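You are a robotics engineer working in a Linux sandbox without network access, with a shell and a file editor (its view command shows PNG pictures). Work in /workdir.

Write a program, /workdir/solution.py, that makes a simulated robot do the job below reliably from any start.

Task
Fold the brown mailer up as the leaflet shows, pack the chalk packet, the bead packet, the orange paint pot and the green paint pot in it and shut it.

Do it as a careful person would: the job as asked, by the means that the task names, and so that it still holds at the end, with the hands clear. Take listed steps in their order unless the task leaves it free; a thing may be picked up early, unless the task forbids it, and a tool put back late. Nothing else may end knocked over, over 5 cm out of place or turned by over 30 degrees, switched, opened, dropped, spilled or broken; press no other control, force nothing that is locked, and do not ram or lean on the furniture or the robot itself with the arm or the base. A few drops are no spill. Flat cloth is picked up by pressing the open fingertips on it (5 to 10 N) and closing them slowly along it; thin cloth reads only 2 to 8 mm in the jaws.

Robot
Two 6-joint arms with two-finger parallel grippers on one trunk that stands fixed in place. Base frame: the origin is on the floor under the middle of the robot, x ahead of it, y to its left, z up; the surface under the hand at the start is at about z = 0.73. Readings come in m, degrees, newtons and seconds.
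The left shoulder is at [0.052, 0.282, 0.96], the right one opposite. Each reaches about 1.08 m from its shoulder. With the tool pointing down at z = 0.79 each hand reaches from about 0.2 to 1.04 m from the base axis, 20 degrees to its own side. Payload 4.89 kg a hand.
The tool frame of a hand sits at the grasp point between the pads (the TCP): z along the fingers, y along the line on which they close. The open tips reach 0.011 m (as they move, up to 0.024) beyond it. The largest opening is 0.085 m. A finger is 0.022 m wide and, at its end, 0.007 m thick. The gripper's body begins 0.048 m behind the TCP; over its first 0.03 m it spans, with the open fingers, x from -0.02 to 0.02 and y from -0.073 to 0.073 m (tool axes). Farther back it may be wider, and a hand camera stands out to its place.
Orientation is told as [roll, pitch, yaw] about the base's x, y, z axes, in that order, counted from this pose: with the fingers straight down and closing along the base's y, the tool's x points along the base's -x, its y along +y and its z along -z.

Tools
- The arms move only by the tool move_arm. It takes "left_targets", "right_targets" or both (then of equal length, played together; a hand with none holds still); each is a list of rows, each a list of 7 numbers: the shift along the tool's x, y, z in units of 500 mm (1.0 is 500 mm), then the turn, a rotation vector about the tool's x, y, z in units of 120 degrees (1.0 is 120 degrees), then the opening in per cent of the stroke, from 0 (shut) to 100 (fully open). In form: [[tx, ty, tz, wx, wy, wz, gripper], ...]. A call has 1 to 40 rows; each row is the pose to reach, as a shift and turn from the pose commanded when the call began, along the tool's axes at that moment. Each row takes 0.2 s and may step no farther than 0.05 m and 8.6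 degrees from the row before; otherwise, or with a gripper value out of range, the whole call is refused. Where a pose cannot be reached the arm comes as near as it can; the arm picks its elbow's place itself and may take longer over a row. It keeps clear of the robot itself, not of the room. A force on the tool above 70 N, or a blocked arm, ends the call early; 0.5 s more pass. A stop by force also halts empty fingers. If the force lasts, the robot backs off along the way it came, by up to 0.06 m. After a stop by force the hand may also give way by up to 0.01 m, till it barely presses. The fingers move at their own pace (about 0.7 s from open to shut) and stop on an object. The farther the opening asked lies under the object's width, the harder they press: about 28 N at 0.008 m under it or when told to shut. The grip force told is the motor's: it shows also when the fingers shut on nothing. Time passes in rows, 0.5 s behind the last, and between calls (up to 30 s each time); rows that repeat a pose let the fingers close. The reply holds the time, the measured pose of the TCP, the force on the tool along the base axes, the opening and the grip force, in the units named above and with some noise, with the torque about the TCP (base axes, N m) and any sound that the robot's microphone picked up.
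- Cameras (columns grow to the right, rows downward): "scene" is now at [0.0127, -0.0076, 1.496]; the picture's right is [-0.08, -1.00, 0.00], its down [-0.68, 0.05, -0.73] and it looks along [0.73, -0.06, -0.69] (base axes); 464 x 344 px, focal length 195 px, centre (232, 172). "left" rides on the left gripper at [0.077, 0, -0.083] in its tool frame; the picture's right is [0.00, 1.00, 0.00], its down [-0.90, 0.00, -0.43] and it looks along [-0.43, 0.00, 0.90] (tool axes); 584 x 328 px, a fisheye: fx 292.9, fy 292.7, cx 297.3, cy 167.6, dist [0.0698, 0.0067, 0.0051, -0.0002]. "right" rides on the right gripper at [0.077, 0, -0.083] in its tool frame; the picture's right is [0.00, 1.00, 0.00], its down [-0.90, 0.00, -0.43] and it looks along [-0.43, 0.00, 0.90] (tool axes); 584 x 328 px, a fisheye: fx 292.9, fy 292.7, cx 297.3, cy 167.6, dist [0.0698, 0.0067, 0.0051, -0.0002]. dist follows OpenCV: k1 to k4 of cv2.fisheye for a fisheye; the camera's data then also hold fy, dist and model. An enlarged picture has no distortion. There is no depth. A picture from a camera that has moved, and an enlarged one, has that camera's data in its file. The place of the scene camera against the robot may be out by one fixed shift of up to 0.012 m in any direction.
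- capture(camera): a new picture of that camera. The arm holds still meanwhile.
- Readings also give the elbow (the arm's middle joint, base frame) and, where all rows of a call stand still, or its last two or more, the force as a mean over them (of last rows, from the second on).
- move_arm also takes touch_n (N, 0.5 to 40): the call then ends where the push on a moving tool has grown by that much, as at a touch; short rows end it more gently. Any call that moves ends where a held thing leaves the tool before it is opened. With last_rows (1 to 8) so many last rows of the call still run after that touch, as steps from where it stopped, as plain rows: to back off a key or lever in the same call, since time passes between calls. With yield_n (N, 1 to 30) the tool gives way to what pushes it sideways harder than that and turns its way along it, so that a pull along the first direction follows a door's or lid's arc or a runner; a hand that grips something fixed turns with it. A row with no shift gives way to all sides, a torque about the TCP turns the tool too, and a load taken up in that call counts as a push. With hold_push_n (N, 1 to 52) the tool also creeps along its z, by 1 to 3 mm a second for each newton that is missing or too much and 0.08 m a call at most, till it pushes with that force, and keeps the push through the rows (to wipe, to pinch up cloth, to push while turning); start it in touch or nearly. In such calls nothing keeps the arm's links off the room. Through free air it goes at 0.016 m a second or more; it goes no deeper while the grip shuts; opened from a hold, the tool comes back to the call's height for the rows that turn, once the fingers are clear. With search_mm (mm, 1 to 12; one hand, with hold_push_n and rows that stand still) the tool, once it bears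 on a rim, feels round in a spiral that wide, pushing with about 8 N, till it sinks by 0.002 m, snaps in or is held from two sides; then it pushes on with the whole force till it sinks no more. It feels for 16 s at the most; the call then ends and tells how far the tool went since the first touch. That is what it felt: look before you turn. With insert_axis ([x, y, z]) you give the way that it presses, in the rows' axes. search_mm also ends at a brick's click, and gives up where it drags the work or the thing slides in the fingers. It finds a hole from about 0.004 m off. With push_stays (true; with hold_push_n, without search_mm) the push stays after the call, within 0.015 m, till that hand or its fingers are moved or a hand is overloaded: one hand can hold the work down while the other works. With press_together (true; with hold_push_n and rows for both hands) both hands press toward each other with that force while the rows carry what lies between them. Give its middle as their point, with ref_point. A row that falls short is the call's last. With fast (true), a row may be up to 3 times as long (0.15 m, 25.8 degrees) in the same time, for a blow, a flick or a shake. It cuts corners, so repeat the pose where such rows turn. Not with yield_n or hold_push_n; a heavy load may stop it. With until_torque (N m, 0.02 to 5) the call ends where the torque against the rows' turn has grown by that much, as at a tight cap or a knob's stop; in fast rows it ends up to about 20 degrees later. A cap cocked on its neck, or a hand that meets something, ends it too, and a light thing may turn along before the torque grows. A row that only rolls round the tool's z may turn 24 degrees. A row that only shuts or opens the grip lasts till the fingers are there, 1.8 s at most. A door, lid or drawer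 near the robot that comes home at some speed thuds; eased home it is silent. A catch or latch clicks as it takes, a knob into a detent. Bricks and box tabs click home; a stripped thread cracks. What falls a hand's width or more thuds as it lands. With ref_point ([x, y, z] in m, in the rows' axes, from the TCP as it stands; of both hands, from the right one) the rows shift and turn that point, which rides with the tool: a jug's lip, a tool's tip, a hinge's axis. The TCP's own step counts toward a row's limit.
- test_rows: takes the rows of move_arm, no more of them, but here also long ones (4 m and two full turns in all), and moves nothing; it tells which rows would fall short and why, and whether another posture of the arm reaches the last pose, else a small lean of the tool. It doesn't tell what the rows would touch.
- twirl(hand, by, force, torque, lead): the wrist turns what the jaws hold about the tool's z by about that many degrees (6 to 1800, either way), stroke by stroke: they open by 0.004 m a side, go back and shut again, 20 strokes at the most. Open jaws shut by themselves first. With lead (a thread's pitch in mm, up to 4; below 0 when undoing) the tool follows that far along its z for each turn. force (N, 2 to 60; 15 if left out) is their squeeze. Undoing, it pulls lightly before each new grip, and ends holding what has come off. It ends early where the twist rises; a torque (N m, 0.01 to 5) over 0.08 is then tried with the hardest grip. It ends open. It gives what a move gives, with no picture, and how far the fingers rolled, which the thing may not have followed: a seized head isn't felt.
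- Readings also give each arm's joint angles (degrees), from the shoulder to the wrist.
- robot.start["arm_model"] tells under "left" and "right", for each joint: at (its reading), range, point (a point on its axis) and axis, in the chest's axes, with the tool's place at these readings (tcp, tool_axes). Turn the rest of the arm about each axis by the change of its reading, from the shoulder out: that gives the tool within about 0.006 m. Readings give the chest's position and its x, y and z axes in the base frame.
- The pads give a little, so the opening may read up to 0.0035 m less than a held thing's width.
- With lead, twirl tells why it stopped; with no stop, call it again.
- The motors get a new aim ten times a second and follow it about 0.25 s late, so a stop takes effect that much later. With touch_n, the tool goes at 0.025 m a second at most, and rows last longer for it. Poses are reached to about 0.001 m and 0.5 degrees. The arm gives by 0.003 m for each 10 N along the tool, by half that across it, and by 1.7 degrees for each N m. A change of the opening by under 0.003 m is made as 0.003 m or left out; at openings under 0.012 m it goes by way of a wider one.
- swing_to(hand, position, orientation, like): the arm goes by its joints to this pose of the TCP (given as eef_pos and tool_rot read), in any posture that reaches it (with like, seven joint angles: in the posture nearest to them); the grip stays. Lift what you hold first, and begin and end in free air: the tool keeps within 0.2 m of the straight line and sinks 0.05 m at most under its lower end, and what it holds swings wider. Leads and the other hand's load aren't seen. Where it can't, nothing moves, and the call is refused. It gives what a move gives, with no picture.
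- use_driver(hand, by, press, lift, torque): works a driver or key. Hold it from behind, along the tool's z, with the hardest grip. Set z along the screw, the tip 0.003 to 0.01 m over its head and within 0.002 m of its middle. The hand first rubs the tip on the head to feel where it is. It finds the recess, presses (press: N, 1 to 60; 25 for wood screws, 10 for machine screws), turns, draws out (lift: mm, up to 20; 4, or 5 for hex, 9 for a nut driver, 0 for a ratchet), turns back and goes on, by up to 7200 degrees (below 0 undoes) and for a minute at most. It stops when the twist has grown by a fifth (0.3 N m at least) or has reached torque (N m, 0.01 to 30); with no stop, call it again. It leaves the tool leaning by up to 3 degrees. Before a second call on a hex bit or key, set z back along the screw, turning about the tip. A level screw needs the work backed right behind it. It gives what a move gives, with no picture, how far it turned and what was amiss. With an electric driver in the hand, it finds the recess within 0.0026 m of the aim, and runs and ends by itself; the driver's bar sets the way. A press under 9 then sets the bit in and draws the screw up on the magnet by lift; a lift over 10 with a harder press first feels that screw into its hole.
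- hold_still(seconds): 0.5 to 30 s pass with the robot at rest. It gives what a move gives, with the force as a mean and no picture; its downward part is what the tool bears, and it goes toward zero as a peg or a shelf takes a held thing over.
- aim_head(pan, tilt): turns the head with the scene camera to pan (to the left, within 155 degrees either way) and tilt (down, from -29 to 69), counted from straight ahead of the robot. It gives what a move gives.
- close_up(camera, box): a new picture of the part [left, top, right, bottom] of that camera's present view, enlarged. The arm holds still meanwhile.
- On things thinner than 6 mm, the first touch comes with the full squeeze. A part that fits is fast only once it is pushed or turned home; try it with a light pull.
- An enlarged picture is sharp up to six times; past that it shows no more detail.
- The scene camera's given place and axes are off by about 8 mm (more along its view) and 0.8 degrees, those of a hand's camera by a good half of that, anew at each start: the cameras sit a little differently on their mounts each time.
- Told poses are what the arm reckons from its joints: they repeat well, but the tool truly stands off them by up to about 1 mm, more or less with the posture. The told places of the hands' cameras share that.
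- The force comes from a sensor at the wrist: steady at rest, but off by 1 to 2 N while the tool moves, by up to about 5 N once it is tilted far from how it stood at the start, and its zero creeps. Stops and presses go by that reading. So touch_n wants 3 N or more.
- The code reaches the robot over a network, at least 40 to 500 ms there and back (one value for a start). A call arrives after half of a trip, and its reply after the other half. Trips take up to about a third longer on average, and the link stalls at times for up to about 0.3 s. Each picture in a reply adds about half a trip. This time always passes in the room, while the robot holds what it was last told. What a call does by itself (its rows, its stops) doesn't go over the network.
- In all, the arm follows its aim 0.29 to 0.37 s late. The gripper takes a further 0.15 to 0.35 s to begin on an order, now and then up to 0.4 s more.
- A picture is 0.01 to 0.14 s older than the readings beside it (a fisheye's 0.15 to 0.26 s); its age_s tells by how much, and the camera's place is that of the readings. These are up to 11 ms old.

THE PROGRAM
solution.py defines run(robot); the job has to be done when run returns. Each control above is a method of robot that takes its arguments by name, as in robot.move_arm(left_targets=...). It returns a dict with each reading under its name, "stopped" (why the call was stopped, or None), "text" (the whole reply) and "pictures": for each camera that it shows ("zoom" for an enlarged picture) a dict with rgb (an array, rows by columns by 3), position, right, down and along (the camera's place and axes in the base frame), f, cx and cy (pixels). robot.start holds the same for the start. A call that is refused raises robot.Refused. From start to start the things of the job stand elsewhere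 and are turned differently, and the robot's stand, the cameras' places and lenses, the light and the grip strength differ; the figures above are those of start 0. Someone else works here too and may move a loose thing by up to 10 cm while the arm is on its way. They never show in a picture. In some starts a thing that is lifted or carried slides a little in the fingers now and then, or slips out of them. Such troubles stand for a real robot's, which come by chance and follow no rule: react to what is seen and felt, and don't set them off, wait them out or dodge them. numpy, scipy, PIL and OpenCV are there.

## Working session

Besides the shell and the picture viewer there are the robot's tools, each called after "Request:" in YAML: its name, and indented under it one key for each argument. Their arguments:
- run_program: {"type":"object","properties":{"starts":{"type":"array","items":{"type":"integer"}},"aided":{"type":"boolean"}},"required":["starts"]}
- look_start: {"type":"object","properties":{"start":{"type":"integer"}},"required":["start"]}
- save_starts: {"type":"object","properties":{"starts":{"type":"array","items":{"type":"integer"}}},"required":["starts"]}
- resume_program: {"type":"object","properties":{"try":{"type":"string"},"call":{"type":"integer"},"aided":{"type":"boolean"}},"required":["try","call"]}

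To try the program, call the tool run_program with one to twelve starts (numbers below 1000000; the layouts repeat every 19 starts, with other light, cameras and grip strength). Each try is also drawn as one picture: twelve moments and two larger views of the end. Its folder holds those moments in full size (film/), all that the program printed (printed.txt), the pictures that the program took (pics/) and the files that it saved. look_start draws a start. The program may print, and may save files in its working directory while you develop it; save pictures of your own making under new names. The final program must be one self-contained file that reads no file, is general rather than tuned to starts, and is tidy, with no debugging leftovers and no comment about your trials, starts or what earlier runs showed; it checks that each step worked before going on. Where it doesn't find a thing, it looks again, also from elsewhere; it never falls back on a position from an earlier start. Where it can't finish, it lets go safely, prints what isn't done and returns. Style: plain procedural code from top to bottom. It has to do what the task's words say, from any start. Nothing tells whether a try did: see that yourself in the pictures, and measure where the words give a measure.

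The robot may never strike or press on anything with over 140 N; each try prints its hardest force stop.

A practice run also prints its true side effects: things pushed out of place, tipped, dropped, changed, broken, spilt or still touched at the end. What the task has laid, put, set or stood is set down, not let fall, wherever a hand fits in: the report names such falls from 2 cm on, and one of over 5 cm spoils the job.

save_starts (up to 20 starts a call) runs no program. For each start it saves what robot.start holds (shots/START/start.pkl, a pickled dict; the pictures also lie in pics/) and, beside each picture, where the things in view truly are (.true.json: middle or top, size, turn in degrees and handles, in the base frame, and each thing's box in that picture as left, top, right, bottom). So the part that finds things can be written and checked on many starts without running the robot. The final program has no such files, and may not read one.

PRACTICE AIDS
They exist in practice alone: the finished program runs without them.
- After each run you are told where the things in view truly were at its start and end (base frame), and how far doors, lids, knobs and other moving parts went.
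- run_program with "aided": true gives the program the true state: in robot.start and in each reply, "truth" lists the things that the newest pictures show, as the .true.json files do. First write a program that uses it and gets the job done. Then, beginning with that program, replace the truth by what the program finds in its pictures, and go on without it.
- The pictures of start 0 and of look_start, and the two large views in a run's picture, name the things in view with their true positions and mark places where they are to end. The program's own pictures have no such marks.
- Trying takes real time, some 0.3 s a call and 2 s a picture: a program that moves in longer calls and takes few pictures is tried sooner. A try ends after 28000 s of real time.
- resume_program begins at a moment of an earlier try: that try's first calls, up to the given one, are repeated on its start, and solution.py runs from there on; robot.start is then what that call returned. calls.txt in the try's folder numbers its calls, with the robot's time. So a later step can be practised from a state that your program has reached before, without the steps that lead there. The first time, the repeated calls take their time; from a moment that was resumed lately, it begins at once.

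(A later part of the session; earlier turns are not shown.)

```bash
cd /workdir/dev; ls; wc -l src/*; cat build.sh; cat summ.sh; ls ../runs | tail -5
```

```text
build.sh
chain.py
e1.py
e2.py
e3.py
e4.py
e5.py
e6.py
e7.py
e8.py
ed.py
ends059.png
exp.py
f103.png
flag
g1.py
g2.py
g3.py
g4.py
geo.py
lib.py
maps.png
maps.py
mk.sh
plans.py
plans_new.txt
plans_old.txt
probe.py
shim.py
src
src_bak1
src_bak2
src_bak3
src_bak4
summ.sh
t1.py
t10.py
t11.py
t12.py
t2.py
t3.py
t4.py
t5.py
t6.py
t7.py
t8.py
t9.py
v0.py
vis.py
  152 src/a_head.py
  230 src/b_motion.py
  341 src/c_vision.py
  280 src/d_plan.py
  472 src/e_steps.py
 1475 total
#!/bin/bash
# build.sh final | build.sh STOP HALT [RUN STEP]
cd /workdir/dev
cat src/a_head.py src/b_motion.py src/c_vision.py src/d_plan.py src/e_steps.py > ../solution.py
if [ "$1" != final ]; then
  cat shim.py >> ../solution.py
  if [ -n "$3" ]; then R="('$3', $4)"; grep "== STEP $4 " ../runs/$3*/log.txt | head -1; else R=None; fi
  echo "STOP, HALT, RESUME = $1, $2, $R" >> ../solution.py
fi
python -m py_compile ../solution.py; rm -rf ../__pycache__
#!/bin/bash
for d in /workdir/runs/$1_*; do echo "## $(basename $d) $(grep '^END' $d/log.txt | cut -c5-)"; grep -h "XX\|!!\|DRAW\|EAR OUT\|FINAL" $d/log.txt | grep -v "click\|left the tool" | cut -c1-${2:-200}; done
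066_start75
066_start76
066_start77
066_start78
066_start84
```

```bash
cd /workdir/dev; cat src/a_head.py src/b_motion.py
```

```text
"""Fold the brown mailer, pack the four goods in it and shut it.

Lengths are in mm, angles in degrees. Most places are given in the mailer's own frame: the origin
lies on the table under the middle of its floor, X points to the lid, Y to the left and Z up.
"""
import re

import cv2
import numpy as np
from scipy.optimize import least_squares
from scipy.spatial.transform import Rotation
from scipy.stats import theilslopes

TABLE = 730.0
CARD = 2.7
WALL = 65.3
LID = 113.0
LID_HINGE = np.array([59.0, 0.0, 66.6])
LEFT, RIGHT = 1, -1
BACK, FRONT = 1, -1
HAND = {LEFT: 'left', RIGHT: 'right'}
SIDE = {'left': LEFT, 'right': RIGHT}
OTHER = {'left': 'right', 'right': 'left'}
EARS = {'right back ear': (RIGHT, BACK), 'right front ear': (RIGHT, FRONT),
        'left back ear': (LEFT, BACK), 'left front ear': (LEFT, FRONT)}
DOWN = np.diag([-1.0, 1.0, -1.0])
WRIST = 242.0
WRIST_LINK = 100.0
ARM_OFFSET = 133.0
ARM_LENGTH = 812.0
ATTEMPTS = 6
PARK = {'left': (450, 520, 1020), 'right': (420, -340, 1020)}

# For each of the goods: its breadth, length (0 if it is round) and height, as it should lie and as it lies
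# on its side; its colour's hue, the hue's spread, the least saturation and brightness; its place in the mailer.
GOODS = {
    'chalk packet': dict(sizes=[(40, 86, 20), (20, 86, 40)], colour=(218, 18, 0.33, 0.13), place=(10, 53)),
    'bead packet': dict(sizes=[(40, 62, 22), (22, 62, 40)], colour=(338, 24, 0.16, 0.13), place=(10, -53)),
    'orange paint pot': dict(sizes=[(35, 0, 24), (24, 30, 33)], colour=(25, 11, 0.56, 0.55), place=(34, 0)),
    'green paint pot': dict(sizes=[(35, 0, 24), (24, 30, 33)], colour=(108, 30, 0.3, 0.13), place=(-5, 0))}

# What the program knows: the robot and its last reply, each hand's commanded pose, the mailer's place and
# fold angles ('box'), how far each fold may have sprung ('loose'), the corrections of the camera mounts, the
# map of the table, which hand holds the mailer down and what the right hand carries.
S = {}


class Failed(Exception):
    """A step did not do what it should."""


def check(condition, complaint):
    if not condition:
        raise Failed(complaint)


# ---------------------------------------------------------------- geometry

def vec(*values):
    return np.array(values, float)


def cos_sin(angle):
    return np.cos(np.radians(angle)), np.sin(np.radians(angle))


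def heading(angle):
    return vec(*cos_sin(angle), 0)


def azimuth(v):
    return np.degrees(np.arctan2(v[1], v[0]))


def wrap(angle, about=0.0):
    return (angle - about + 180) % 360 - 180 + about


def turn(rotvec):
    return cv2.Rodrigues(np.radians(np.asarray(rotvec, float)))[0]


def rotvec(R):
    return np.degrees(Rotation.from_matrix(R).as_rotvec())


def frame(box=None):
    """Axes and origin of the mailer's frame."""
    box = box or S['box']
    return turn([0, 0, box['yaw']]), vec(box['x'], box['y'], TABLE)


def to_base(q, box=None):
    R, origin = frame(box)
    return np.asarray(q, float) @ R.T + origin


def to_box(p, box=None):
    R, origin = frame(box)
    return (np.asarray(p, float) - origin) @ R


def blank_panels():
    """The flat blank: for each panel its parent, a point on its crease, the crease's axis and its outline."""
    def whole(half):
        return half + [(x, -y) for x, y in half[::-1]]

    ear = [(62, 87.3), (122.5, 87.3), (120.5, 117.5), (106, 142.5), (65, 142.5), (62, 139.5)]
    wing = [(126.5, 80), (232.5, 80), (213, 135.3), (176, 135.3), (164, 129.5), (153, 122), (140, 110),
            (131, 96)]
    panels = {
        'floor': (None, (0, 0), (0, 0), whole([(-59, 90.7), (59, 90.7)])),
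        'front': ('floor', (-59, 0), (0, 1),
                  whole([(-113.3, 2), (-116.5, 7.8), (-124.3, 11), (-124.3, 88), (-59, 88)])),
        'back': ('floor', (59, 0), (0, -1), whole([(59, 88), (124.3, 88)])),
        'lid': ('back', (124.3, 0), (0, -1), whole([(124.3, 80), (237.3, 80)])),
        'tuck': ('lid', (237.3, 0), (0, -1),
                 whole([(237.3, 75), (275.5, 75), (286.5, 72), (294.5, 64), (297.5, 53)]))}
    for s, side in HAND.items():
        for name, parent, y, outline in (
                ('front ear', 'front', 87.3, [(-x, y) for x, y in ear]),
                ('back ear', 'back', 87.3, ear),
                ('wing', 'lid', 80, wing),
                ('outer', 'floor', 90.7, [(-60.7, 90.7), (60.7, 90.7), (60.7, 155.8), (-60.7, 155.8)]),
                ('top', side + ' outer', 155.8, [(-56.5, 155.8), (56.5, 155.8), (56.2, 162.7), (-56.2, 162.7)]),
                ('inner', side + ' top', 162.7, [(-56.2, 162.7), (56.2, 162.7), (53.5, 226), (-53.5, 226)])):
            panels[f'{side} {name}'] = (parent, (0, s * y), (s, 0), [(u, s * v) for u, v in outline])
    return panels


def rim_points(outline, step=4.0):
    """Points along an outline, on the card's lower and upper face."""
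    corners = np.array(outline, float)
    points = []
    for a, b in zip(corners, np.roll(corners, -1, 0)):
        points += list(np.linspace(a, b, int(np.linalg.norm(b - a) / step) + 1, endpoint=False))
    return np.array([[(x, y, 0), (x, y, CARD)] for x, y in points])


PANELS = blank_panels()
RIMS = {name: rim_points(panel[3]) for name, panel in PANELS.items()}


def folded_rims(box):
    """The panels' rims in the base frame, for the place and the fold angles in box."""
    frames = {None: frame(box)}
    for name, (parent, point, axis, _) in PANELS.items():
        R, t = frames[parent]
        fold, pivot = turn(vec(*axis, 0) * box.get(name, 0)), vec(*point, CARD / 2)
        frames[name] = (R @ fold, R @ (pivot - fold @ pivot) + t)
    return [RIMS[name] @ frames[name][0].T + frames[name][1] for name in PANELS]


# ---------------------------------------------------------------- poses: (position, axes, opening)

def attitude(camera, lean=0.0, toward=0.0):
    """Tool axes with the hand's camera toward one azimuth and the hand leaning toward another."""
    return turn(lean * heading(toward + 90)) @ turn([0, 0, camera - 180]) @ DOWN


def leaning(camera, lean):
    return attitude(camera, np.hypot(lean[0], lean[1]), azimuth(lean))


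def tip_length(opening):
    return np.interp(opening, [0, 21, 42.5, 64, 85], [24, 23.8, 21.8, 17.6, 11])


def tip(q, R, opening=0.0, finger=0, box=None):
    """The pose that has the fingers' end, or that of one finger, at q; q and R in the mailer's frame."""
    R = frame(box)[0] @ R
    return to_base(q, box) - R @ vec(0, finger * opening / 2, tip_length(opening)), R, opening


def against(q, normal, R, gap=0.0):
    """The pose that has the shut fingers' end against the card at q."""
    return tip(q + normal * (CARD / 2 + 7 * abs(R[:, 1] @ normal) + 10 * abs(R[:, 0] @ normal) + gap), R)


def shifted(pose, shift):
    return pose[0] + shift, pose[1], pose[2]


def backed(pose, distance):
    return shifted(pose, -distance * pose[1][:, 2])


def opened(pose, opening):
    return pose[0], pose[1], opening


def wrist(pose):
    return backed(pose, WRIST)[0]


def arm_plane(hand, wrists):
    """The azimuth of the plane that the arm bends in, and how far out and up the wrist lies in it."""
    x, y, up = (wrists - S['shoulders'][hand]).T
    out = np.sqrt(np.maximum(x ** 2 + y ** 2 - ARM_OFFSET ** 2, 1))
    return azimuth((x, y)) + SIDE[hand] * azimuth((out, ARM_OFFSET)), out, up


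def spare_reach(hand, wrists, along):
    """How much farther the arm could stretch, with its wrist at these points and the tool along that axis."""
    plane, out, up = arm_plane(hand, wrists)
    c, s = cos_sin(plane)
    c, s = cos_sin(azimuth((-along[2], along[0] * c + along[1] * s)))
    return ARM_LENGTH - np.hypot(out - WRIST_LINK * c, up - WRIST_LINK * s)


def middle_roll(hand, pose):
    """The azimuth of the hand's camera with the arm's last joint in the middle of its range."""
    return 180 + arm_plane(hand, wrist(pose))[0]


def as_numbers(hand, pose):
    """Position, lean, roll and opening; mixing these keeps the last joint within its range."""
    position, R, opening = pose
    lean = np.degrees(np.arccos(np.clip(-R[2, 2], -1, 1))) * heading(azimuth(-R[:, 2]))
    camera = azimuth((leaning(180, lean) @ DOWN).T @ R[:, 0])
    return vec(*position, *lean[:2], wrap(camera, middle_roll(hand, pose)), opening)


def as_pose(numbers):
    return numbers[:3], leaning(numbers[5], numbers[3:5]), numbers[6]


def within_reach(hand, pose):
    """The pose itself or, if the arm cannot stretch that far, one nearer to the shoulder."""
    lack = max(-spare_reach(hand, wrist(pose), pose[1][:, 2]), 0)
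    inward = S['shoulders'][hand] - wrist(pose)
    return shifted(pose, (lack + min(lack, 15)) * inward / np.linalg.norm(inward))


def ease(hand, pose):
    """How far a pose lies within the arm's reach (mm) and its last joint's range (degrees)."""
    return min(spare_reach(hand, wrist(pose), pose[1][:, 2]),
               165 - abs(as_numbers(hand, pose)[5] - middle_roll(hand, pose)))


# ---------------------------------------------------------------- moving

def call(name, **arguments):
    try:
        reply = getattr(S['robot'], name)(**arguments)
    except S['robot'].Refused as refusal:
        raise Failed(f'{name} was refused: {refusal}')
    if 'left_eef_pos' in reply:
        S['reply'] = reply
    S['clicks'] += reply.get('heard', '').count('click')
    return reply


def measured(hand):
    turned = Rotation.from_euler('xyz', S['reply'][hand + '_tool_rot'], degrees=True).as_matrix()
    return 1000 * vec(*S['reply'][hand + '_eef_pos']), turned @ DOWN


def width(hand):
    return 1000 * S['reply'][hand + '_gripper_width']


def force(hand):
    """The push on the tool, along the mailer's axes."""
    return (vec(*S['reply'][hand + '_wrist_force']) - S['zero'][hand]) @ frame()[0]


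def tip_height(hand):
    """The height of the lower finger's end over the table."""
    (position, R), opening = measured(hand), S['pose'][hand][2]
    return position[2] + R[2, 2] * tip_length(opening) - abs(R[2, 1]) * opening / 2 - TABLE


def adopt_measured(hand):
    S['pose'][hand] = (*measured(hand), S['pose'][hand][2])


def cut_into_rows(ways, speed, spin):
    """For each row, the number of the pose that it heads for and each hand's pose."""
    rows = []
    last = {hand: as_numbers(hand, S['pose'][hand]) for hand in ways}
    for leg in range(max(map(len, ways.values()))):
        steps = {hand: as_numbers(hand, way[min(leg, len(way) - 1)]) - last[hand] for hand, way in ways.items()}
        seconds = max(max(np.linalg.norm(step[:3]) / speed, (np.hypot(*step[3:5]) + abs(step[5])) / spin)
                      for step in steps.values())
        count = int(seconds / 0.2 - 0.01) + 1
        rows += [(leg, {hand: as_pose(last[hand] + steps[hand] * (k + 1) / count) for hand in ways})
                 for k in range(count)]
        last = {hand: last[hand] + steps[hand] for hand in ways}
    return rows


def target_row(hand, pose):
    position, R, _ = S['pose'][hand]
    return [*map(float, (pose[0] - position) @ R / 500), *map(float, rotvec(R.T @ pose[1]) / 120),
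            float(np.clip(pose[2] / 0.85, 0, 100))]


def move(speed=240, spin=42, hold=0, touch=None, resumes=3, **ways):
    """Take the named hands through their poses in step, then stand still for hold seconds.

    With touch (N) the one straight move ends at a touch; tells whether it did. The move is taken up again
    after a row out of reach, a thing that left the fingers or a jolt under the pinning hand.
    """
    ways = {hand: [within_reach(hand, pose) for pose in (way if isinstance(way, list) else [way])]
            for hand, way in ways.items()}
    rows = cut_into_rows(ways, speed, spin)
    rows += rows[-1:] * round(hold * 5)
    while rows:
        batch, rows, before = rows[:40], rows[40:], dict(S['pose'])
        targets = {hand + '_targets': [target_row(hand, poses[hand]) for _, poses in batch] for hand in ways}
        reply = call('move_arm', **targets, **({'touch_n': touch} if touch else {}))
        S['pose'].update(batch[-1][1])
        stop = reply['stopped'] or ''.join(f'{key}, {reply[key]}' for key in reply if 'out of reach' in key)
        if stop:
            for hand in SIDE if reply['stopped'] else ways:
                adopt_measured(hand)
        if 'as much as was asked' in stop:
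            for hand in ways:
                start, line = before[hand][0], batch[-1][1][hand][0] - before[hand][0]
                share = (S['pose'][hand][0] - start) @ line / max(line @ line, 1e-6)
                S['pose'][hand] = shifted(before[hand], share * line)
            return True
        if stop:
            jolted = S['pinned'] and S['pinned'][0] not in ways and f"({S['pinned'][0]} hand)" in stop
            harmless = jolted or 'left the tool' in stop or not reply['stopped']
            check(resumes and harmless, 'the arm was stopped: ' + stop)
            row = re.search(r'row (\d+)', stop)
            leg, poses = batch[min(int(row.group(1)) if row else 40, len(batch)) - 1]
            move(40, resumes=resumes - 1, **{**before, **poses})
            rest = {hand: way[min(leg, len(way) - 1):] for hand, way in ways.items()}
            return move(speed, spin, hold, touch, resumes - 1, **rest)
    return False


def approach(speed=240, **ways):
    """Move through free air, then take the readings as the hands' poses and as the forces' zero."""
    move(speed, hold=0.4, **ways)
    for hand in ways:
        adopt_measured(hand)
        S['zero'][hand] = vec(*S['reply'][hand + '_wrist_force'])


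def set_opening(hand, opening, seconds=1.0):
    move(hold=seconds, **{hand: opened(S['pose'][hand], opening)})


def overhead(pose, height=200):
    return shifted(pose, vec(0, 0, max(0, TABLE + height - pose[0][2])))


def park(*hands):
    move(**{hand: [overhead(S['pose'][hand], 250), (vec(*PARK[hand]), DOWN, S['pose'][hand][2])] for hand in hands})


def press(hand, newtons):
    """Bear down with that force. The arm gives outward as it presses, so it is drawn in as well."""
    for _ in range(3):
        lack = newtons - force(hand)[2]
        if abs(lack) > 2.5:
            move(30, hold=0.4, **{hand: shifted(S['pose'][hand], vec(-lack / 6, 0, -lack / 2.1))})


def pin(hand, q, R, newtons, height=0):
    """Hold the mailer down with shut fingers at q, on its floor or that much higher."""
    if S['pinned'] != (hand, q):
        unpin()
        above = tip((*q, height + 17), R)
        ready = backed(above, 100)
        approach(**{hand: [overhead(S['pose'][hand], 160), overhead(ready, 160), ready, above]})
        check(move(touch=5, **{hand: tip((*q, height - 3), R)}), 'no card under the finger')
        S['pinned'] = (hand, q)
    press(hand, newtons)


def unpin():
    if S['pinned']:
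        hand, S['pinned'] = S['pinned'][0], None
        free = shifted((*measured(hand), 0), vec(0, 0, 5))
        move(50, **{hand: free})
        move(**{hand: backed(free, 110)})
```

```bash
cd /workdir/dev; cat src/c_vision.py
```

```text
# ---------------------------------------------------------------- seeing

def as_view(camera, picture, mount_axes):
    """A picture with its camera's data; 'warm' tells card from table whatever the shading."""
    rgb = picture['rgb'].astype(np.float32)
    light = rgb.sum(2)
    return dict(camera=camera, rgb=rgb, light=light, warm=(rgb[..., 0] - rgb[..., 2]) / (light + 20),
                position=1000 * vec(*picture['position']), mount_axes=mount_axes,
                axes=np.column_stack([picture[k] for k in ('right', 'down', 'along')]),
                focal=vec(picture['f'], picture.get('fy', picture['f'])),
                centre=vec(picture['cx'], picture['cy']) - 0.5,
                dist=picture['dist'] if picture.get('model') == 'fisheye' else None)


def camera_pose(view, mounts=None):
    fix = vec(*[(mounts or S['mounts']).get((view['camera'], k), 0) for k in range(6)])
    M = view['mount_axes']
    return view['position'] + M @ fix[:3], turn(M @ fix[3:]) @ view['axes']


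def project(view, points, mounts=None):
    position, axes = camera_pose(view, mounts)
    d = (points - position) @ axes
    if view['dist'] is None:
        scale = 1 / np.maximum(d[..., 2], 1)
    else:
        r = np.hypot(d[..., 0], d[..., 1]) + 1e-9
        angle = np.minimum(np.arctan2(r, d[..., 2]), 1.5)
        scale = angle * np.polyval([*view['dist'][::-1], 1], angle ** 2) / r
    return view['centre'] + view['focal'] * d[..., :2] * scale[..., None]


def sample(image, pixels, outside=np.nan):
    pixels = pixels.astype(np.float32)
    return cv2.remap(image, pixels[..., 0], pixels[..., 1], cv2.INTER_LINEAR,
                     borderMode=cv2.BORDER_CONSTANT, borderValue=[outside] * 3)


def take(camera, centre=None, half=0):
    """A new picture; with centre, an enlarged one that shows half mm to each side of that point."""
    if centre is None:
        picture = call('capture', camera=camera)['pictures'][camera]
    else:
        whole = S['whole']
        u, v = project(whole, centre)
        size = whole['focal'][0] * half / ((centre - whole['position']) @ whole['axes'][:, 2])
        height, width = whole['light'].shape
        box = np.clip([u - size, v - 0.74 * size, u + size, v + 0.74 * size], 0, [width, height] * 2)
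        picture = call('close_up', camera=camera, box=[int(b) for b in box])['pictures']['zoom']
    return as_view(camera, picture, np.eye(3) if camera == 'scene' else measured(camera)[1])


def silhouette(rims, shape):
    mask = np.zeros(shape, np.uint8)
    for rim in rims:
        for ring in (rim[:, 0], rim.mean(1), rim[:, 1]):
            cv2.fillPoly(mask, [np.round(np.clip(ring, -4000, 4000) * 8).astype(np.int32)], 1, shift=3)
    return cv2.morphologyEx(mask, cv2.MORPH_CLOSE, np.ones((3, 3), np.uint8))


def match_edges(view, known, span):
    """Pair the model's silhouette with the steps from card to table within span pixels of it.

    Gives the rim points' indices, their normals and targets in the picture, and how many were sought.
    """
    rims = [project(view, rim, known) for rim in folded_rims(known)]
    mask = silhouette(rims, view['light'].shape)
    pairs = np.concatenate(rims)
    along = np.concatenate([np.roll(r[:, 1], -1, 0) - np.roll(r[:, 1], 1, 0) for r in rims])
    normals = along[:, ::-1] * [1, -1] / (np.linalg.norm(along, axis=1, keepdims=True) + 1e-9)
    normals, index = np.vstack([normals, -normals]), np.tile(np.arange(len(pairs)), 2)
    face = np.einsum('ijk,ik->ij', pairs[index], normals).argmax(1)
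    points = pairs[index, face]

    def across(image, offsets):
        return sample(image, points[:, None] + normals[:, None] * offsets[:, None])

    on_outline = across(mask.astype(np.float32), vec(2.2, 3.5, 5)).sum(1) < 0.2
    near = cv2.dilate(mask, np.ones((61, 61), np.uint8)) > 0
    if on_outline.sum() < 20 or not mask.any():
        return index[:0], normals[:0], points[:0], 1
    index, normals, points = (2 * index + face)[on_outline], normals[on_outline], points[on_outline]
    table_level, card_level = np.percentile(view['warm'][near & (mask == 0)], 25), \
        np.percentile(view['warm'][mask > 0], 70)
    table_light = np.median(view['light'][near & (mask == 0)])
    offsets = np.arange(-span - 4, span + 4.1)
    card = (across(view['warm'], offsets) - table_level) / max(card_level - table_level, 0.08)
    windows = np.lib.stride_tricks.sliding_window_view(np.nan_to_num(card, nan=0.5), 9, 1)
    lights = np.lib.stride_tricks.sliding_window_view(np.nan_to_num(across(view['light'], offsets)), 9, 1)
    inside, outside = windows[..., :2].mean(2), windows[..., 7:].mean(2)
    clear = (inside > 0.65) & (inside < 1.8) & (np.abs(outside) < 0.4) & \
        (lights[..., 6:].min(2) > 0.35 * table_light)
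    step = np.clip(windows, 0, 1) @ vec(0, 1, 2, 2, 0, -2, -2, -1, 0) / 5
    score = np.where(clear, step - 0.3 * np.abs(offsets[4:-4]) / span, 0)
    rows, best = np.arange(len(index)), score.argmax(1)
    found = score[rows, best] > 0.3
    inside, outside = inside[rows, best, None], outside[rows, best, None]
    share = (windows[rows, best, 2:7] - outside) / np.maximum(inside - outside, 0.2)
    shift = offsets[4:-4][best] + np.clip(share, 0, 1).sum(1) - 2.5
    return index[found], normals[found], (points + normals * shift[:, None])[found], len(index)


def fit_model(views, start, loose, spans=(16, 10, 6, 3, 3)):
    """Fit the values named in loose (each with its expected spread) to the outlines in the views.

    Gives the fitted values, their standard errors and the share of the outline that was matched.
    """
    names, spread = list(loose), vec(*loose.values())
    change = np.zeros(len(names))

    def values(change):
        return {**start, **{k: start.get(k, 0) + d for k, d in zip(names, change * spread)}}

    def misses(change):
        known = values(change)
        points = np.concatenate(folded_rims(known)).reshape(-1, 3)
        return np.concatenate([((project(view, points[index], known) - targets) * normals).sum(1)
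                               for view, (index, normals, targets, _) in zip(views, matches)])

    for span in spans:
        matches = [match_edges(view, values(change), span) for view in views]
        miss = misses(change)
        J = np.column_stack([(misses(change + 0.01 * e) - miss) / 0.01 for e in np.eye(len(names))])
        update = np.zeros(len(names))
        for scale in span * vec(0.8, 0.5, 0.3, 0.2, 0.2):
            weight = 0.25 / (1 + ((miss + J @ update) / scale) ** 2) ** 2
            normal = J.T @ (J * weight[:, None]) + np.eye(len(names))
            update = -np.linalg.solve(normal, J.T @ (weight * miss) + change)
        change = change + update
    errors = dict(zip(names, spread * np.sqrt(np.diag(np.linalg.inv(normal)))))
    return values(change), errors, (np.abs(misses(change)) < 1.3).sum() / sum(m[3] for m in matches)


CELL = 4.0
MAP_CORNER = vec(300, -700)
MAP_SHAPE = (250, 375)


def map_points(height=0.0):
    rows, cols = np.indices(MAP_SHAPE)
    return np.dstack([MAP_CORNER[0] + CELL * rows, MAP_CORNER[1] + CELL * cols,
                      np.full(MAP_SHAPE, TABLE + height)])


def from_above(view, key, height=0.0):
    return sample(view[key], project(view, map_points(height)))


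def shadow_on_map(view, box):
    """The map's cells that the mailer hides from the camera."""
    eye = camera_pose(view)[0]
    rims = [eye + (rim - eye) * (TABLE - eye[2]) / (rim[..., 2:] - eye[2]) for rim in folded_rims(box)]
    return silhouette([((rim[..., :2] - MAP_CORNER) / CELL)[..., ::-1] for rim in rims], MAP_SHAPE)


def search_mailer(view, yaws):
    """The rough place of the mailer: where its silhouette best covers card and has table round it."""
    warm = from_above(view, 'warm')
    table_level = np.nanpercentile(warm[70:190, 100:300], 30)
    card = np.nan_to_num(np.clip((warm - table_level - 0.08) / 0.04, -1, 1)).astype(np.float32)
    card[from_above(view, 'light') < 110] = 0
    best = (-np.inf, None)
    for yaw in yaws:
        box = {**S['box'], 'yaw': yaw}
        mask = shadow_on_map(view, box)
        band = cv2.dilate(mask, np.ones((13, 13), np.uint8)) - mask
        left, top, width, height = cv2.boundingRect(band)
        pattern = (mask / mask.sum() - band / band.sum())[top:top + height, left:left + width]
        _, score, _, (col, row) = cv2.minMaxLoc(cv2.matchTemplate(card, pattern.astype(np.float32), cv2.TM_CCORR))
        if score > best[0]:
            best = (score, {**box, 'x': box['x'] + CELL * (row - top), 'y': box['y'] + CELL * (col - left)})
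    return best[1]


def locate_mailer(views, loose):
    """Fit the mailer's place and the named folds to the views; gives it and the share of it that was seen."""
    fitted, _, share = fit_model(views, {**S['box'], **S['mounts']}, dict(x=10, y=10, yaw=3, **loose))
    return {key: value for key, value in fitted.items() if key not in S['mounts']}, share


def view_from_head():
    return take('scene', to_base((40, 0, 30)), 330)


def view_from_above(hand, point, distance, offset=0):
    """A picture of the point by that hand's camera; offset turns it from the shoulder's side."""
    toward = azimuth(S['shoulders'][hand] - point)
    R = attitude(toward + offset, 12, toward)
    pose = point - R @ vec(48 - 0.42 * distance, 0, distance), R, 0
    approach(**{hand: [overhead(S['pose'][hand], 170), pose]})
    return take(hand)


def look():
    """With the hands free, see where the mailer stands; gives the view. Seek it ever more widely if it is gone."""
    before, view = S['box'], view_from_head()
    box, share = locate_mailer([view], S['loose'])
    for camera, spread in (('scene', 45), ('scene', 180), ('left', 180)):
        if share < 0.4:
            park('left', 'right')
            view = take('scene') if camera == 'scene' else view_from_above('left', to_base((40, 0, 0), before), 330)
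            S['box'] = search_mailer(view, before['yaw'] + np.arange(-spread, spread + 1, 5))
            park('left')
            view = view_from_head() if camera == 'scene' else view
            box, share = locate_mailer([view], S['loose'])
    S['box'] = before if share < 0.4 else box
    check(share >= 0.4, 'the mailer is not to be seen')
    return view


def glance():
    """With the hands at work, make sure that the mailer is still about where it was."""
    before, (box, share) = S['box'], locate_mailer([view_from_head()], S['loose'])
    moved = np.hypot(box['x'] - before['x'], box['y'] - before['y']) + 2 * abs(box['yaw'] - before['yaw'])
    check(share >= 0.4 and moved < 30, 'the mailer is no longer where it was')
    S['box'] = box


def sticks_out(view, ear):
    """Whether the view shows card where there would be table with that ear folded in."""
    folded, unfolded = [silhouette([project(view, rim) for rim in folded_rims({**S['box'], ear: angle})],
                                   view['warm'].shape) for angle in (85, -35)]
    region = unfolded > cv2.dilate(folded, np.ones((5, 5)))
    return region.sum() > 20 and np.median(view['warm'][region]) > 0.7 * np.median(view['warm'][folded > 0])


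def map_table():
    """Find the table's front edge, and for each cell of the map the distance to the nearest other thing."""
    view = take('scene')
    rgb, hidden = from_above(view, 'rgb'), cv2.dilate(shadow_on_map(view, S['box']), np.ones((9, 9), np.uint8))
    beside = (cv2.dilate(hidden, np.ones((25, 25), np.uint8)) > hidden) & (map_points()[..., 0] > S['box']['x'])
    ratio = np.log((np.nan_to_num(rgb) + 5) / (np.nanmedian(rgb[beside], 0) + 5))
    bare = (np.ptp(ratio, axis=2) < 0.2) & (ratio.mean(2) > -0.6) & (ratio.mean(2) < 0.3)
    labels = cv2.connectedComponents(cv2.morphologyEx(bare.astype(np.uint8), cv2.MORPH_OPEN, np.ones((3, 3))))[1]
    table = np.isin(labels, np.flatnonzero(np.bincount(labels[beside & (labels > 0)]) > 50))
    cols = np.array([c for c in range(70, 310) if table[:, c].any() and not hidden[table[:, c].argmax() - 2, c]])
    front = map_points()[table.argmax(0)[cols], cols]
    slope, offset = theilslopes(front[:, 0], front[:, 1], method='joint')[:2]
    S['edge'] = (slope, offset)
    things = ~bare & (hidden == 0) & (from_edge(map_points()) > 20)
    things = cv2.morphologyEx(things.astype(np.uint8), cv2.MORPH_OPEN, np.ones((3, 3)))
    feet = np.roll(things, -3, 0)  # A thing's top is seen farther off than its foot stands.
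    S['clearance'] = CELL * cv2.distanceTransform(1 - (things | feet), cv2.DIST_L2, 5)


def mark_on_map(point):
    """Note that something lies on the table at that point."""
    S['clearance'] = np.minimum(S['clearance'], np.linalg.norm(map_points() - point, axis=2) - 12)


def from_edge(points):
    return points[..., 0] - np.polyval(S['edge'], points[..., 1])


def clearance(points):
    cells = np.clip(np.round((points[..., :2] - MAP_CORNER) / CELL).astype(int), 0, vec(*MAP_SHAPE).astype(int) - 1)
    return S['clearance'][cells[..., 0], cells[..., 1]]


def survey():
    """Find the flat blank, and correct the three cameras' mounts by looking at it from several sides."""
    park('left', 'right')
    call('aim_head', pan=7 + 6 * S['attempt'] * (-1) ** S['attempt'], tilt=45)
    S['mounts'], S['whole'] = {}, take('scene')
    S['box'] = search_mailer(S['whole'], range(-135, 225, 5))
    centre = to_base((80, 0, 0))
    views = []
    for hand, offsets in (('right', (-50, 50)), ('left', (-70, 0, 70))):
        views += [view_from_above(hand, centre, 300, offset) for offset in offsets]
        park(hand)
    views.append(take('scene', centre, 330))
    rough = locate_mailer(views[-1:], {})[0]
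    S['box'] = search_mailer(views[3], rough['yaw'] + vec(-3, 0, 3))
    S['box'] = locate_mailer(views[:-1], {})[0]
    loose = {(camera, k): (12 if k < 3 else 1) if camera == 'scene' else (4 if k < 3 else 0.5)
             for camera in ('scene', 'left', 'right') for k in range(6)}
    start = {**S['box'], ('scene', 0): S['box']['x'] - rough['x'], ('scene', 1): S['box']['y'] - rough['y']}
    fitted = fit_model(views, start, dict(x=10, y=10, yaw=3) | loose, (12, 8, 5, 3, 3))[0]
    S['box'], S['mounts'] = {key: fitted[key] for key in S['box']}, {key: fitted[key] for key in loose}
    for view in views:
        check(fit_model([view], fitted, dict(x=0.1), (3,))[2] > 0.3, 'the pictures of the blank do not agree')
    map_table()


def goods_corners(size, x, y, yaw, foot):
    """The lower and the upper corners of a thing whose underside lies foot over the table."""
    across, length, height = size
    ring = [vec(u * length, v * across, 0) / 2 for u in (-1, 1) for v in (-1, 1)] if length else \
        [across / 2 * heading(angle) for angle in range(0, 360, 15)]
    return np.array([ring, ring + vec(0, 0, height)]) @ turn([0, 0, yaw]).T + vec(x, y, TABLE + foot)


def colour_patches(view, name):
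    """The patches of that thing's colour over the table: their outlines and about where they lie."""
    hue, spread, saturation, brightness = GOODS[name]['colour']
    hsv = cv2.cvtColor(cv2.GaussianBlur(view['rgb'], (0, 0), 0.7) / 255, cv2.COLOR_RGB2HSV)
    mask = (np.abs(wrap(hsv[..., 0] - hue)) < spread) & (hsv[..., 1] > saturation) & (hsv[..., 2] > brightness)
    mask = cv2.morphologyEx(mask.astype(np.uint8), cv2.MORPH_CLOSE, np.ones((5, 5)))
    points = map_points(22).reshape(-1, 3)
    pixels = project(view, points)
    patches = []
    for contour in cv2.findContours(mask, cv2.RETR_EXTERNAL, cv2.CHAIN_APPROX_NONE)[0]:
        hull = cv2.convexHull(contour)
        moments = cv2.moments(hull)
        if moments['m00'] > 60:
            middle = vec(moments['m10'], moments['m01']) / moments['m00']
            point = points[np.linalg.norm(pixels - middle, axis=1).argmin()]
            if from_edge(point) > 0:
                patches.append((hull[:, 0].astype(float), point))
    return patches


def in_mailer(seen):
    return (np.abs(to_box(seen['foot'])[:2]) < (59, 88)).all()


def locate_goods(view, name):
    """Where the view shows that thing: its underside's middle, its length's yaw, its size, and the misfit.

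    Its top must show whole; its sides may be too dark to show. It may lie on its side or on another thing.
    In the mailer it may be partly hidden, and then the misfit is large.
    """
    directions = np.array([cos_sin(angle) for angle in range(0, 360, 15)]).T
    flat, on_side = GOODS[name]['sizes']
    sightings = []
    for hull, point in colour_patches(view, name):
        extent = (hull @ directions).max(0)
        breadth = (extent + np.roll(extent, 12)).min()
        for size, foot, doubt in ((flat, 3, 0), (flat, 25, 0.015), (on_side, 2, 0.02)):
            def misses(values):
                corners = project(view, goods_corners(size, *values, foot)) @ directions
                return np.append(np.clip(extent, corners[1].max(0), corners.max((0, 1))) - extent,
                                 0.1 * (corners.max((0, 1)) - extent))

            for yaw in (1, 60, 120) if size[1] else (1,):
                fit = least_squares(misses, [point[0], point[1], yaw], loss='soft_l1', max_nfev=20)
                miss = np.sqrt(np.mean(fit.fun[:24] ** 2)) / breadth + doubt
                seen = dict(foot=vec(*fit.x[:2], TABLE + foot), yaw=fit.x[2], size=size, miss=miss)
                if miss < 0.09 or in_mailer(seen):
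                    sightings.append(seen)
    return min(sightings, key=lambda seen: seen['miss'], default=None)
```

```bash
cd /workdir/dev; cat src/d_plan.py
```

```text
# ---------------------------------------------------------------- the hands' poses at the mailer

def at_edge(edge, out, camera, depth, height):
    """The open hand with one finger's pad depth inside the edge of a flat flap that points to out."""
    R = attitude(camera, 3, out)
    return tip(vec(*edge, height) - depth * heading(out), R, 85, np.sign(R[:, 1] @ heading(out)))


def holding_front(y, camera, opening=0, box=None):
    return tip((-59, y, 38), attitude(camera), opening, box=box)


def on_wall(end, angle, gap=0):
    """A finger on the outer face of the front or back wall, folded by angle."""
    c, s = cos_sin(angle)
    R, y = (attitude(0, 40, 0), 0) if end == BACK else (attitude(90, 25, 180), 35)
    return against(vec(end * 58.5, y, CARD / 2) + 51 * vec(end * c, 0, s), vec(end * s, 0, -c), R, gap)


def on_ear(side, end, angle, gap=0):
    """A finger on the outer face of an ear of the front or back wall, folded by angle."""
    c, s = cos_sin(angle)
    mirror, normal = vec(1, side, 1), vec(end * c, s, 0)
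    if end == BACK:
        camera = np.interp(angle, [0, 60, 135], [80, 90, 130])
        radius, lean = 42, 38 * heading(camera)
    else:
        camera = np.interp(angle, [0, 154], [290, 186])
        radius, lean = 35, vec(-10, 28, 0) + 15 * normal
    return against(mirror * (vec(end * 59, 87, 12) + radius * vec(-end * s, c, 0)), mirror * normal,
                   leaning(side * camera, mirror * lean), gap)


def forking(side, y, z, lean, opening, x=0, tilt=0):
    """The open hand astride a side wall, with its inner finger's end at x, y, z."""
    return tip((x, side * y, z), leaning(180, (-tilt, side * lean)), opening, -side)


def clasping(side, opening, z=22):
    return tip((-24, side * 88, z), attitude(180, 18, 180), opening)


def on_wall_top(side, z):
    return tip((20, side * 95, z), attitude(180, 43, -88 * side))


def lid_axes(angle):
    """Along the lid from its hinge, and the normal of its inner face."""
    c, s = cos_sin(angle)
    return vec(-s, 0, c), vec(-c, 0, -s)


def holding_tuck(lid, tuck, opening=0):
    along = lid_axes(lid + tuck)[0]
    R = np.column_stack([(0, 1, 0), np.cross(-along, (0, 1, 0)), -along])
    return tip(LID_HINGE + LID * lid_axes(lid)[0] + 32 * along, R, opening)


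def holding_wing(side, lid, wing, opening=0, tilt=0):
    """tilt brings the hand forward out of the wing's plane, which spares reach."""
    along, inward = lid_axes(lid)
    c, s = cos_sin(wing)
    out = vec(0, side * c, 0) + s * inward
    c, s = cos_sin(24)
    x, z = c * out - s * along, -c * along - s * out
    R = turn([0, -tilt, 0]) @ np.column_stack([x, np.cross(z, x), z])
    return tip(LID_HINGE + 74 * along + (0, side * 80, 0) + 37 * out, R, opening)


def on_lid(lid, gap=0, radius=40):
    along, inward = lid_axes(lid)
    return against(LID_HINGE + radius * along + (0, 10, 0), -inward, attitude(180, 20, 90), gap)


def on_tuck(lid, tuck, radius, gap=0):
    along, inward = lid_axes(lid + tuck)
    return against(LID_HINGE + LID * lid_axes(lid)[0] + radius * along, -inward, attitude(270, 55, 180), gap)


def on_floor(q, R):
    return tip((*q, 0), R)


def front_pin(hand, y):
    """The better of two ways for the other hand to hold the floor while this one lifts the front wall at y.

    Gives its margin of reach and of room between the arms, and the way.
    """
    ways = []
    for side in (1, -1):
        pinning = (30, y + 30 * side), attitude(90 * side, 30, 90 * side)
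        apart = SIDE[hand] * (to_base((-100, y, 0)) - wrist(on_floor(*pinning)))[1]
        ways.append((min(ease(OTHER[hand], on_floor(*pinning)), apart - 70), pinning))
    return max(ways, key=lambda way: way[0])


def floor_pin(side):
    return (0, 15 * side), attitude(90 * side, 25, 90 * side)


# ---------------------------------------------------------------- where to work

def needs(stage):
    """What a stage needs: the mailer's yaw, each hand's farthest poses, the points that must lie on
    the table and, besides the mailer itself, those that must be clear of other things."""
    if stage == 'walls':
        poses = dict(left=[tip((25, 35, 0), attitude(0, 40, 0)), at_edge((297.5, 0), 0, 90, -9, 80),
                           tip((240, 0, 42), attitude(0, 50, 0)), on_wall(BACK, 178)],
                     right=[on_wall(FRONT, 175), tip((-10, 0, 0), attitude(180, 15, 180))])
        return 90, poses, [(-60, 105), (297, 40)], [(-130, 90), (-130, -90), (-130, 0), (320, 0)]
    if stage == 'lid':
        poses = {hand: [backed(holding_wing(side, -30, 0, 42, 20), 45)] for side, hand in HAND.items()}
        poses['left'] += [tip((124, 0, 270), attitude(90)), on_lid(46)]
        poses['right'] += [tip((31, 0, 110), attitude(180, 12, 180))]
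        return 0, poses, [(-70, 90), (-70, -90)], [(80, -190), (0, -150), (80, 190), (220, 0)]
    side = SIDE[stage]
    poses = {stage: [at_edge((0, side * 226), 90 * side, 180, 0, 0), forking(side, 53, 48, 10, 41), clasping(side, 9),
                     forking(side, 58, 99, 50, 55)],
             OTHER[stage]: [on_floor(*floor_pin(-side)), on_wall_top(side, 70)]}
    for s, hand in HAND.items() if stage == 'right' else ():
        poses[hand] += [on_ear(s, end, angle, gap) for end in (BACK, FRONT) for angle, gap in ((0, 50), (154, 0))]
        poses[hand].append(on_floor(*floor_pin(s)))
    return 0, poses, [(-68, 90), (-68, -90), (-30, side * 240)], [(-11, side * 250), (11, side * 250), (220, 0)]


def outline(extra=()):
    """Points of the mailer's outline, and extra ones, in its own frame."""
    points = np.concatenate(folded_rims({**S['box'], 'x': 0, 'y': 0, 'yaw': 0}))[::3, 0] * (1, 1, 0)
    return np.vstack([points, *[(x, y, 0) for x, y in extra]])


def fitness(stage, places, yaw):
    """For each place (x, y), the least of the stage's margins in mm."""
    _, poses, borne, extra = needs(stage)
    R, origins = turn([0, 0, yaw]), np.column_stack([places, np.full(len(places), TABLE)])
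    margins = [spare_reach(hand, origins + R @ to_box(wrist(pose)), R @ frame()[0].T @ pose[1][:, 2])
               for hand in poses for pose in poses[hand]]
    margins += [from_edge(origins + R @ vec(*q, 0)) for q in borne]
    margins.append(clearance(origins[:, None] + outline(extra) @ R.T).min(1))
    return np.minimum(np.min(margins, 0), 35)


def best_place(stage):
    box = S['box']
    places = np.mgrid[450:950:10, -150:450:10].reshape(2, -1).T
    best = (-np.inf,)
    for turned in (0, -6, 6, -12, 12):
        yaw = wrap(needs(stage)[0] + turned, box['yaw'])
        margins = fitness(stage, places, yaw)
        merit = margins - 0.3 * abs(turned) - 0.02 * np.linalg.norm(places - (box['x'], box['y']), axis=1)
        x, y = places[merit.argmax()]
        best = max(best, (merit.max(), margins[merit.argmax()], x, y, yaw))
    return vec(*best[2:]), best[1]


def route(goal):
    """Places (x, y, yaw) on a way to the goal that keeps the mailer off the other things."""
    here, points = vec(*[S['box'][key] for key in ('x', 'y', 'yaw')]), outline()
    best = (np.inf, None)
    for dx, dy, share in np.mgrid[-60:61:30, -30:151:30, 0:1.1:0.5].reshape(3, -1).T:
        via = here + (dx, dy, share * (goal[2] - here[2]))
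        way = np.vstack([np.linspace(here, via, 7)[1:], np.linspace(via, goal, 7)[1:]])
        margins = [min(clearance(vec(x, y, 0) + points @ turn([0, 0, yaw]).T).min(), from_edge(vec(x, y)) - 30)
                   for x, y, yaw in way]
        cost = (np.maximum(30 - vec(*margins), 0) ** 2).sum() + np.hypot(dx, dy) + np.hypot(*(goal - via)[:2])
        if cost < best[0]:
            best = (cost, way)
    return [dict(x=x, y=y, yaw=yaw) for x, y, yaw in best[1]]


def front_grip_merit(hand, y, camera, way):
    """How many places of the way that grip on the front wall reaches, and with what margin."""
    margins = np.minimum.accumulate([ease(hand, holding_front(y, camera, 0, box)) for box in [S['box'], *way]])
    if S['box']['front'] < 70:
        lifting = [ease(hand, at_edge((-124.3, y), 180, camera, *spot)) for spot in ((-9, 0), (45, 57), (75, 0))]
        margins = np.minimum(margins, min(*lifting, front_pin(hand, y)[0]))
    count = max((margins[1:] > 0).sum(), 1)
    return count, margins[count]


# ---------------------------------------------------------------- taking hold of flaps, carrying the mailer

def scoop(hand, edge, out, radius, camera, pinning, probe=(-9, 0), newtons=9):
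    """Catch the edge of a flat flap with a finger's pad, swing the flap up and grip it upright.

    The other hand holds the floor down. probe says where the finger feels for the table's level, and
    how high the surface is there. Each swing leaves the edge a little higher on the pad; the fingers
    close once it no longer bears on the finger's end.
    """
    def at(depth, height):
        return at_edge(edge, out, camera, depth, height)

    def closing(inside, height, opening):
        return tip(vec(*edge, height) - (radius + 1 + inside) * heading(out), attitude(camera), opening)

    approach(**{hand: [overhead(S['pose'][hand], 220), overhead(at(probe[0], 0), 220), at(probe[0], 130)]})
    glance()
    approach(**{hand: [at(probe[0], 90), at(probe[0], probe[1] + 9)]})
    check(move(touch=4, **{hand: at(probe[0], probe[1] - 5)}), 'no table under the finger')
    level = tip_height(hand) - probe[1]
    if level > 2.5 and probe[0] < 0:
        mark_on_map(to_base(vec(*edge, 0) + 22 * heading(out)))
    check(abs(level) < 2.5, 'the finger is not on the table')
    move(**{hand: [at(probe[0], 70), at(-9, 70)]})
    glance()
    pin(OTHER[hand], *pinning, 26)
    depth = 4.0
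    for attempt in range(3):
        low = level - 1 - 0.5 * attempt
        for top in (16, 66, 66):
            move(80, **{hand: [at(-9, tip_height(hand)), at(-9, level + 2)]})
            move(15, hold=0.4, **{hand: [at(-9, low), at(depth, low)]})
            for _ in range(2):
                change = np.clip(depth + (newtons - force(hand) @ heading(out)) / 2.4, 2, 7) - depth
                if abs(change) > 0.6:
                    depth += change
                    move(15, hold=0.4, **{hand: at(depth, low)})
            move(40, hold=0.2, **{hand: [at(depth + radius * (1 - c), low + (radius - 3) * s)
                                         for c, s in map(cos_sin, np.linspace(0, top, top // 5 + 1))]})
            if top > 16 and force(hand)[2] < 3:
                break
        move(18, hold=0.8, **{hand: [closing(*step) for step in ((15, 46, 85), (15, 44, 64), (11, 42, 42),
                                                                 (4, 40, 20), (0, 38, 8.5), (0, 38, 0))]})
        if 1.5 < width(hand) < 6:
            return
        move(60, hold=0.6, **{hand: [closing(0, 50, 30), closing(0, 75, 85)]})
    check(False, 'the flap could not be caught')


def grip_front(hand, y, camera):
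    if S['box']['front'] < 70:
        S['loose']['front'] = 8
        scoop(hand, (-124.3, y), 180, 64.5, camera, front_pin(hand, y)[1], probe=(75, CARD))
        S['box']['front'] = max(S['box']['front'], 50)
        unpin()
        park(OTHER[hand])
    else:
        ready = holding_front(y, camera, 44)
        approach(**{hand: [overhead(S['pose'][hand], 250), overhead(ready, 250), overhead(ready, 130)]})
        move(120, **{hand: ready})
        set_opening(hand, 0, 1.2)
        check(1.5 < width(hand) < 6, 'the front wall is not in the fingers')


def release_front(hand):
    """A wall that is only half raised springs back against the finger, and so shifts the mailer."""
    pose, upright = S['pose'][hand], S['box']['front'] > 70
    free = opened(pose, 44) if upright else opened(shifted(pose, frame()[0] @ (-16, 0, 0)), 68)
    move(50, hold=0.8, **{hand: [opened(pose, 8.5), free]})
    move(**{hand: overhead(free, 130)})
    park(hand)
    if not upright:
        S['box']['x'], S['box']['y'] = to_base((18, 0, 0))[:2]


def make_room(stage):
    """Carry the mailer by its front wall to where both hands can do the stage's work."""
    for _ in range(5):
        box, (goal, best) = S['box'], best_place(stage)
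        margin = fitness(stage, [(box['x'], box['y'])], box['yaw'])[0]
        if box['front'] > 35 and abs(wrap(box['yaw'] - needs(stage)[0])) < 16 and margin >= min(best - 6, 12):
            return
        if box['front'] < 70:
            goal[:2] -= 18 * heading(goal[2])[:2]
        way = route(goal)
        grips = {(hand, y, camera): front_grip_merit(hand, y, camera, way)
                 for hand in SIDE for y in (-35, 35) for camera in (90, -90)}
        hand, y, camera = max(grips, key=grips.get)
        way = way[:grips[hand, y, camera][0]]
        unpin()
        park('left', 'right')
        grip_front(hand, y, camera)
        poses = [holding_front(y, camera, 0, place) for place in way]
        lifted = [shifted(pose, vec(0, 0, 2)) for pose in [S['pose'][hand], *poses]]
        move(90, 28, hold=0.4, resumes=0, **{hand: lifted + poses[-1:]})
        S['box'].update(way[-1])
        release_front(hand)
        look()
    check(False, 'the mailer could not be brought to a place to work on it')
```

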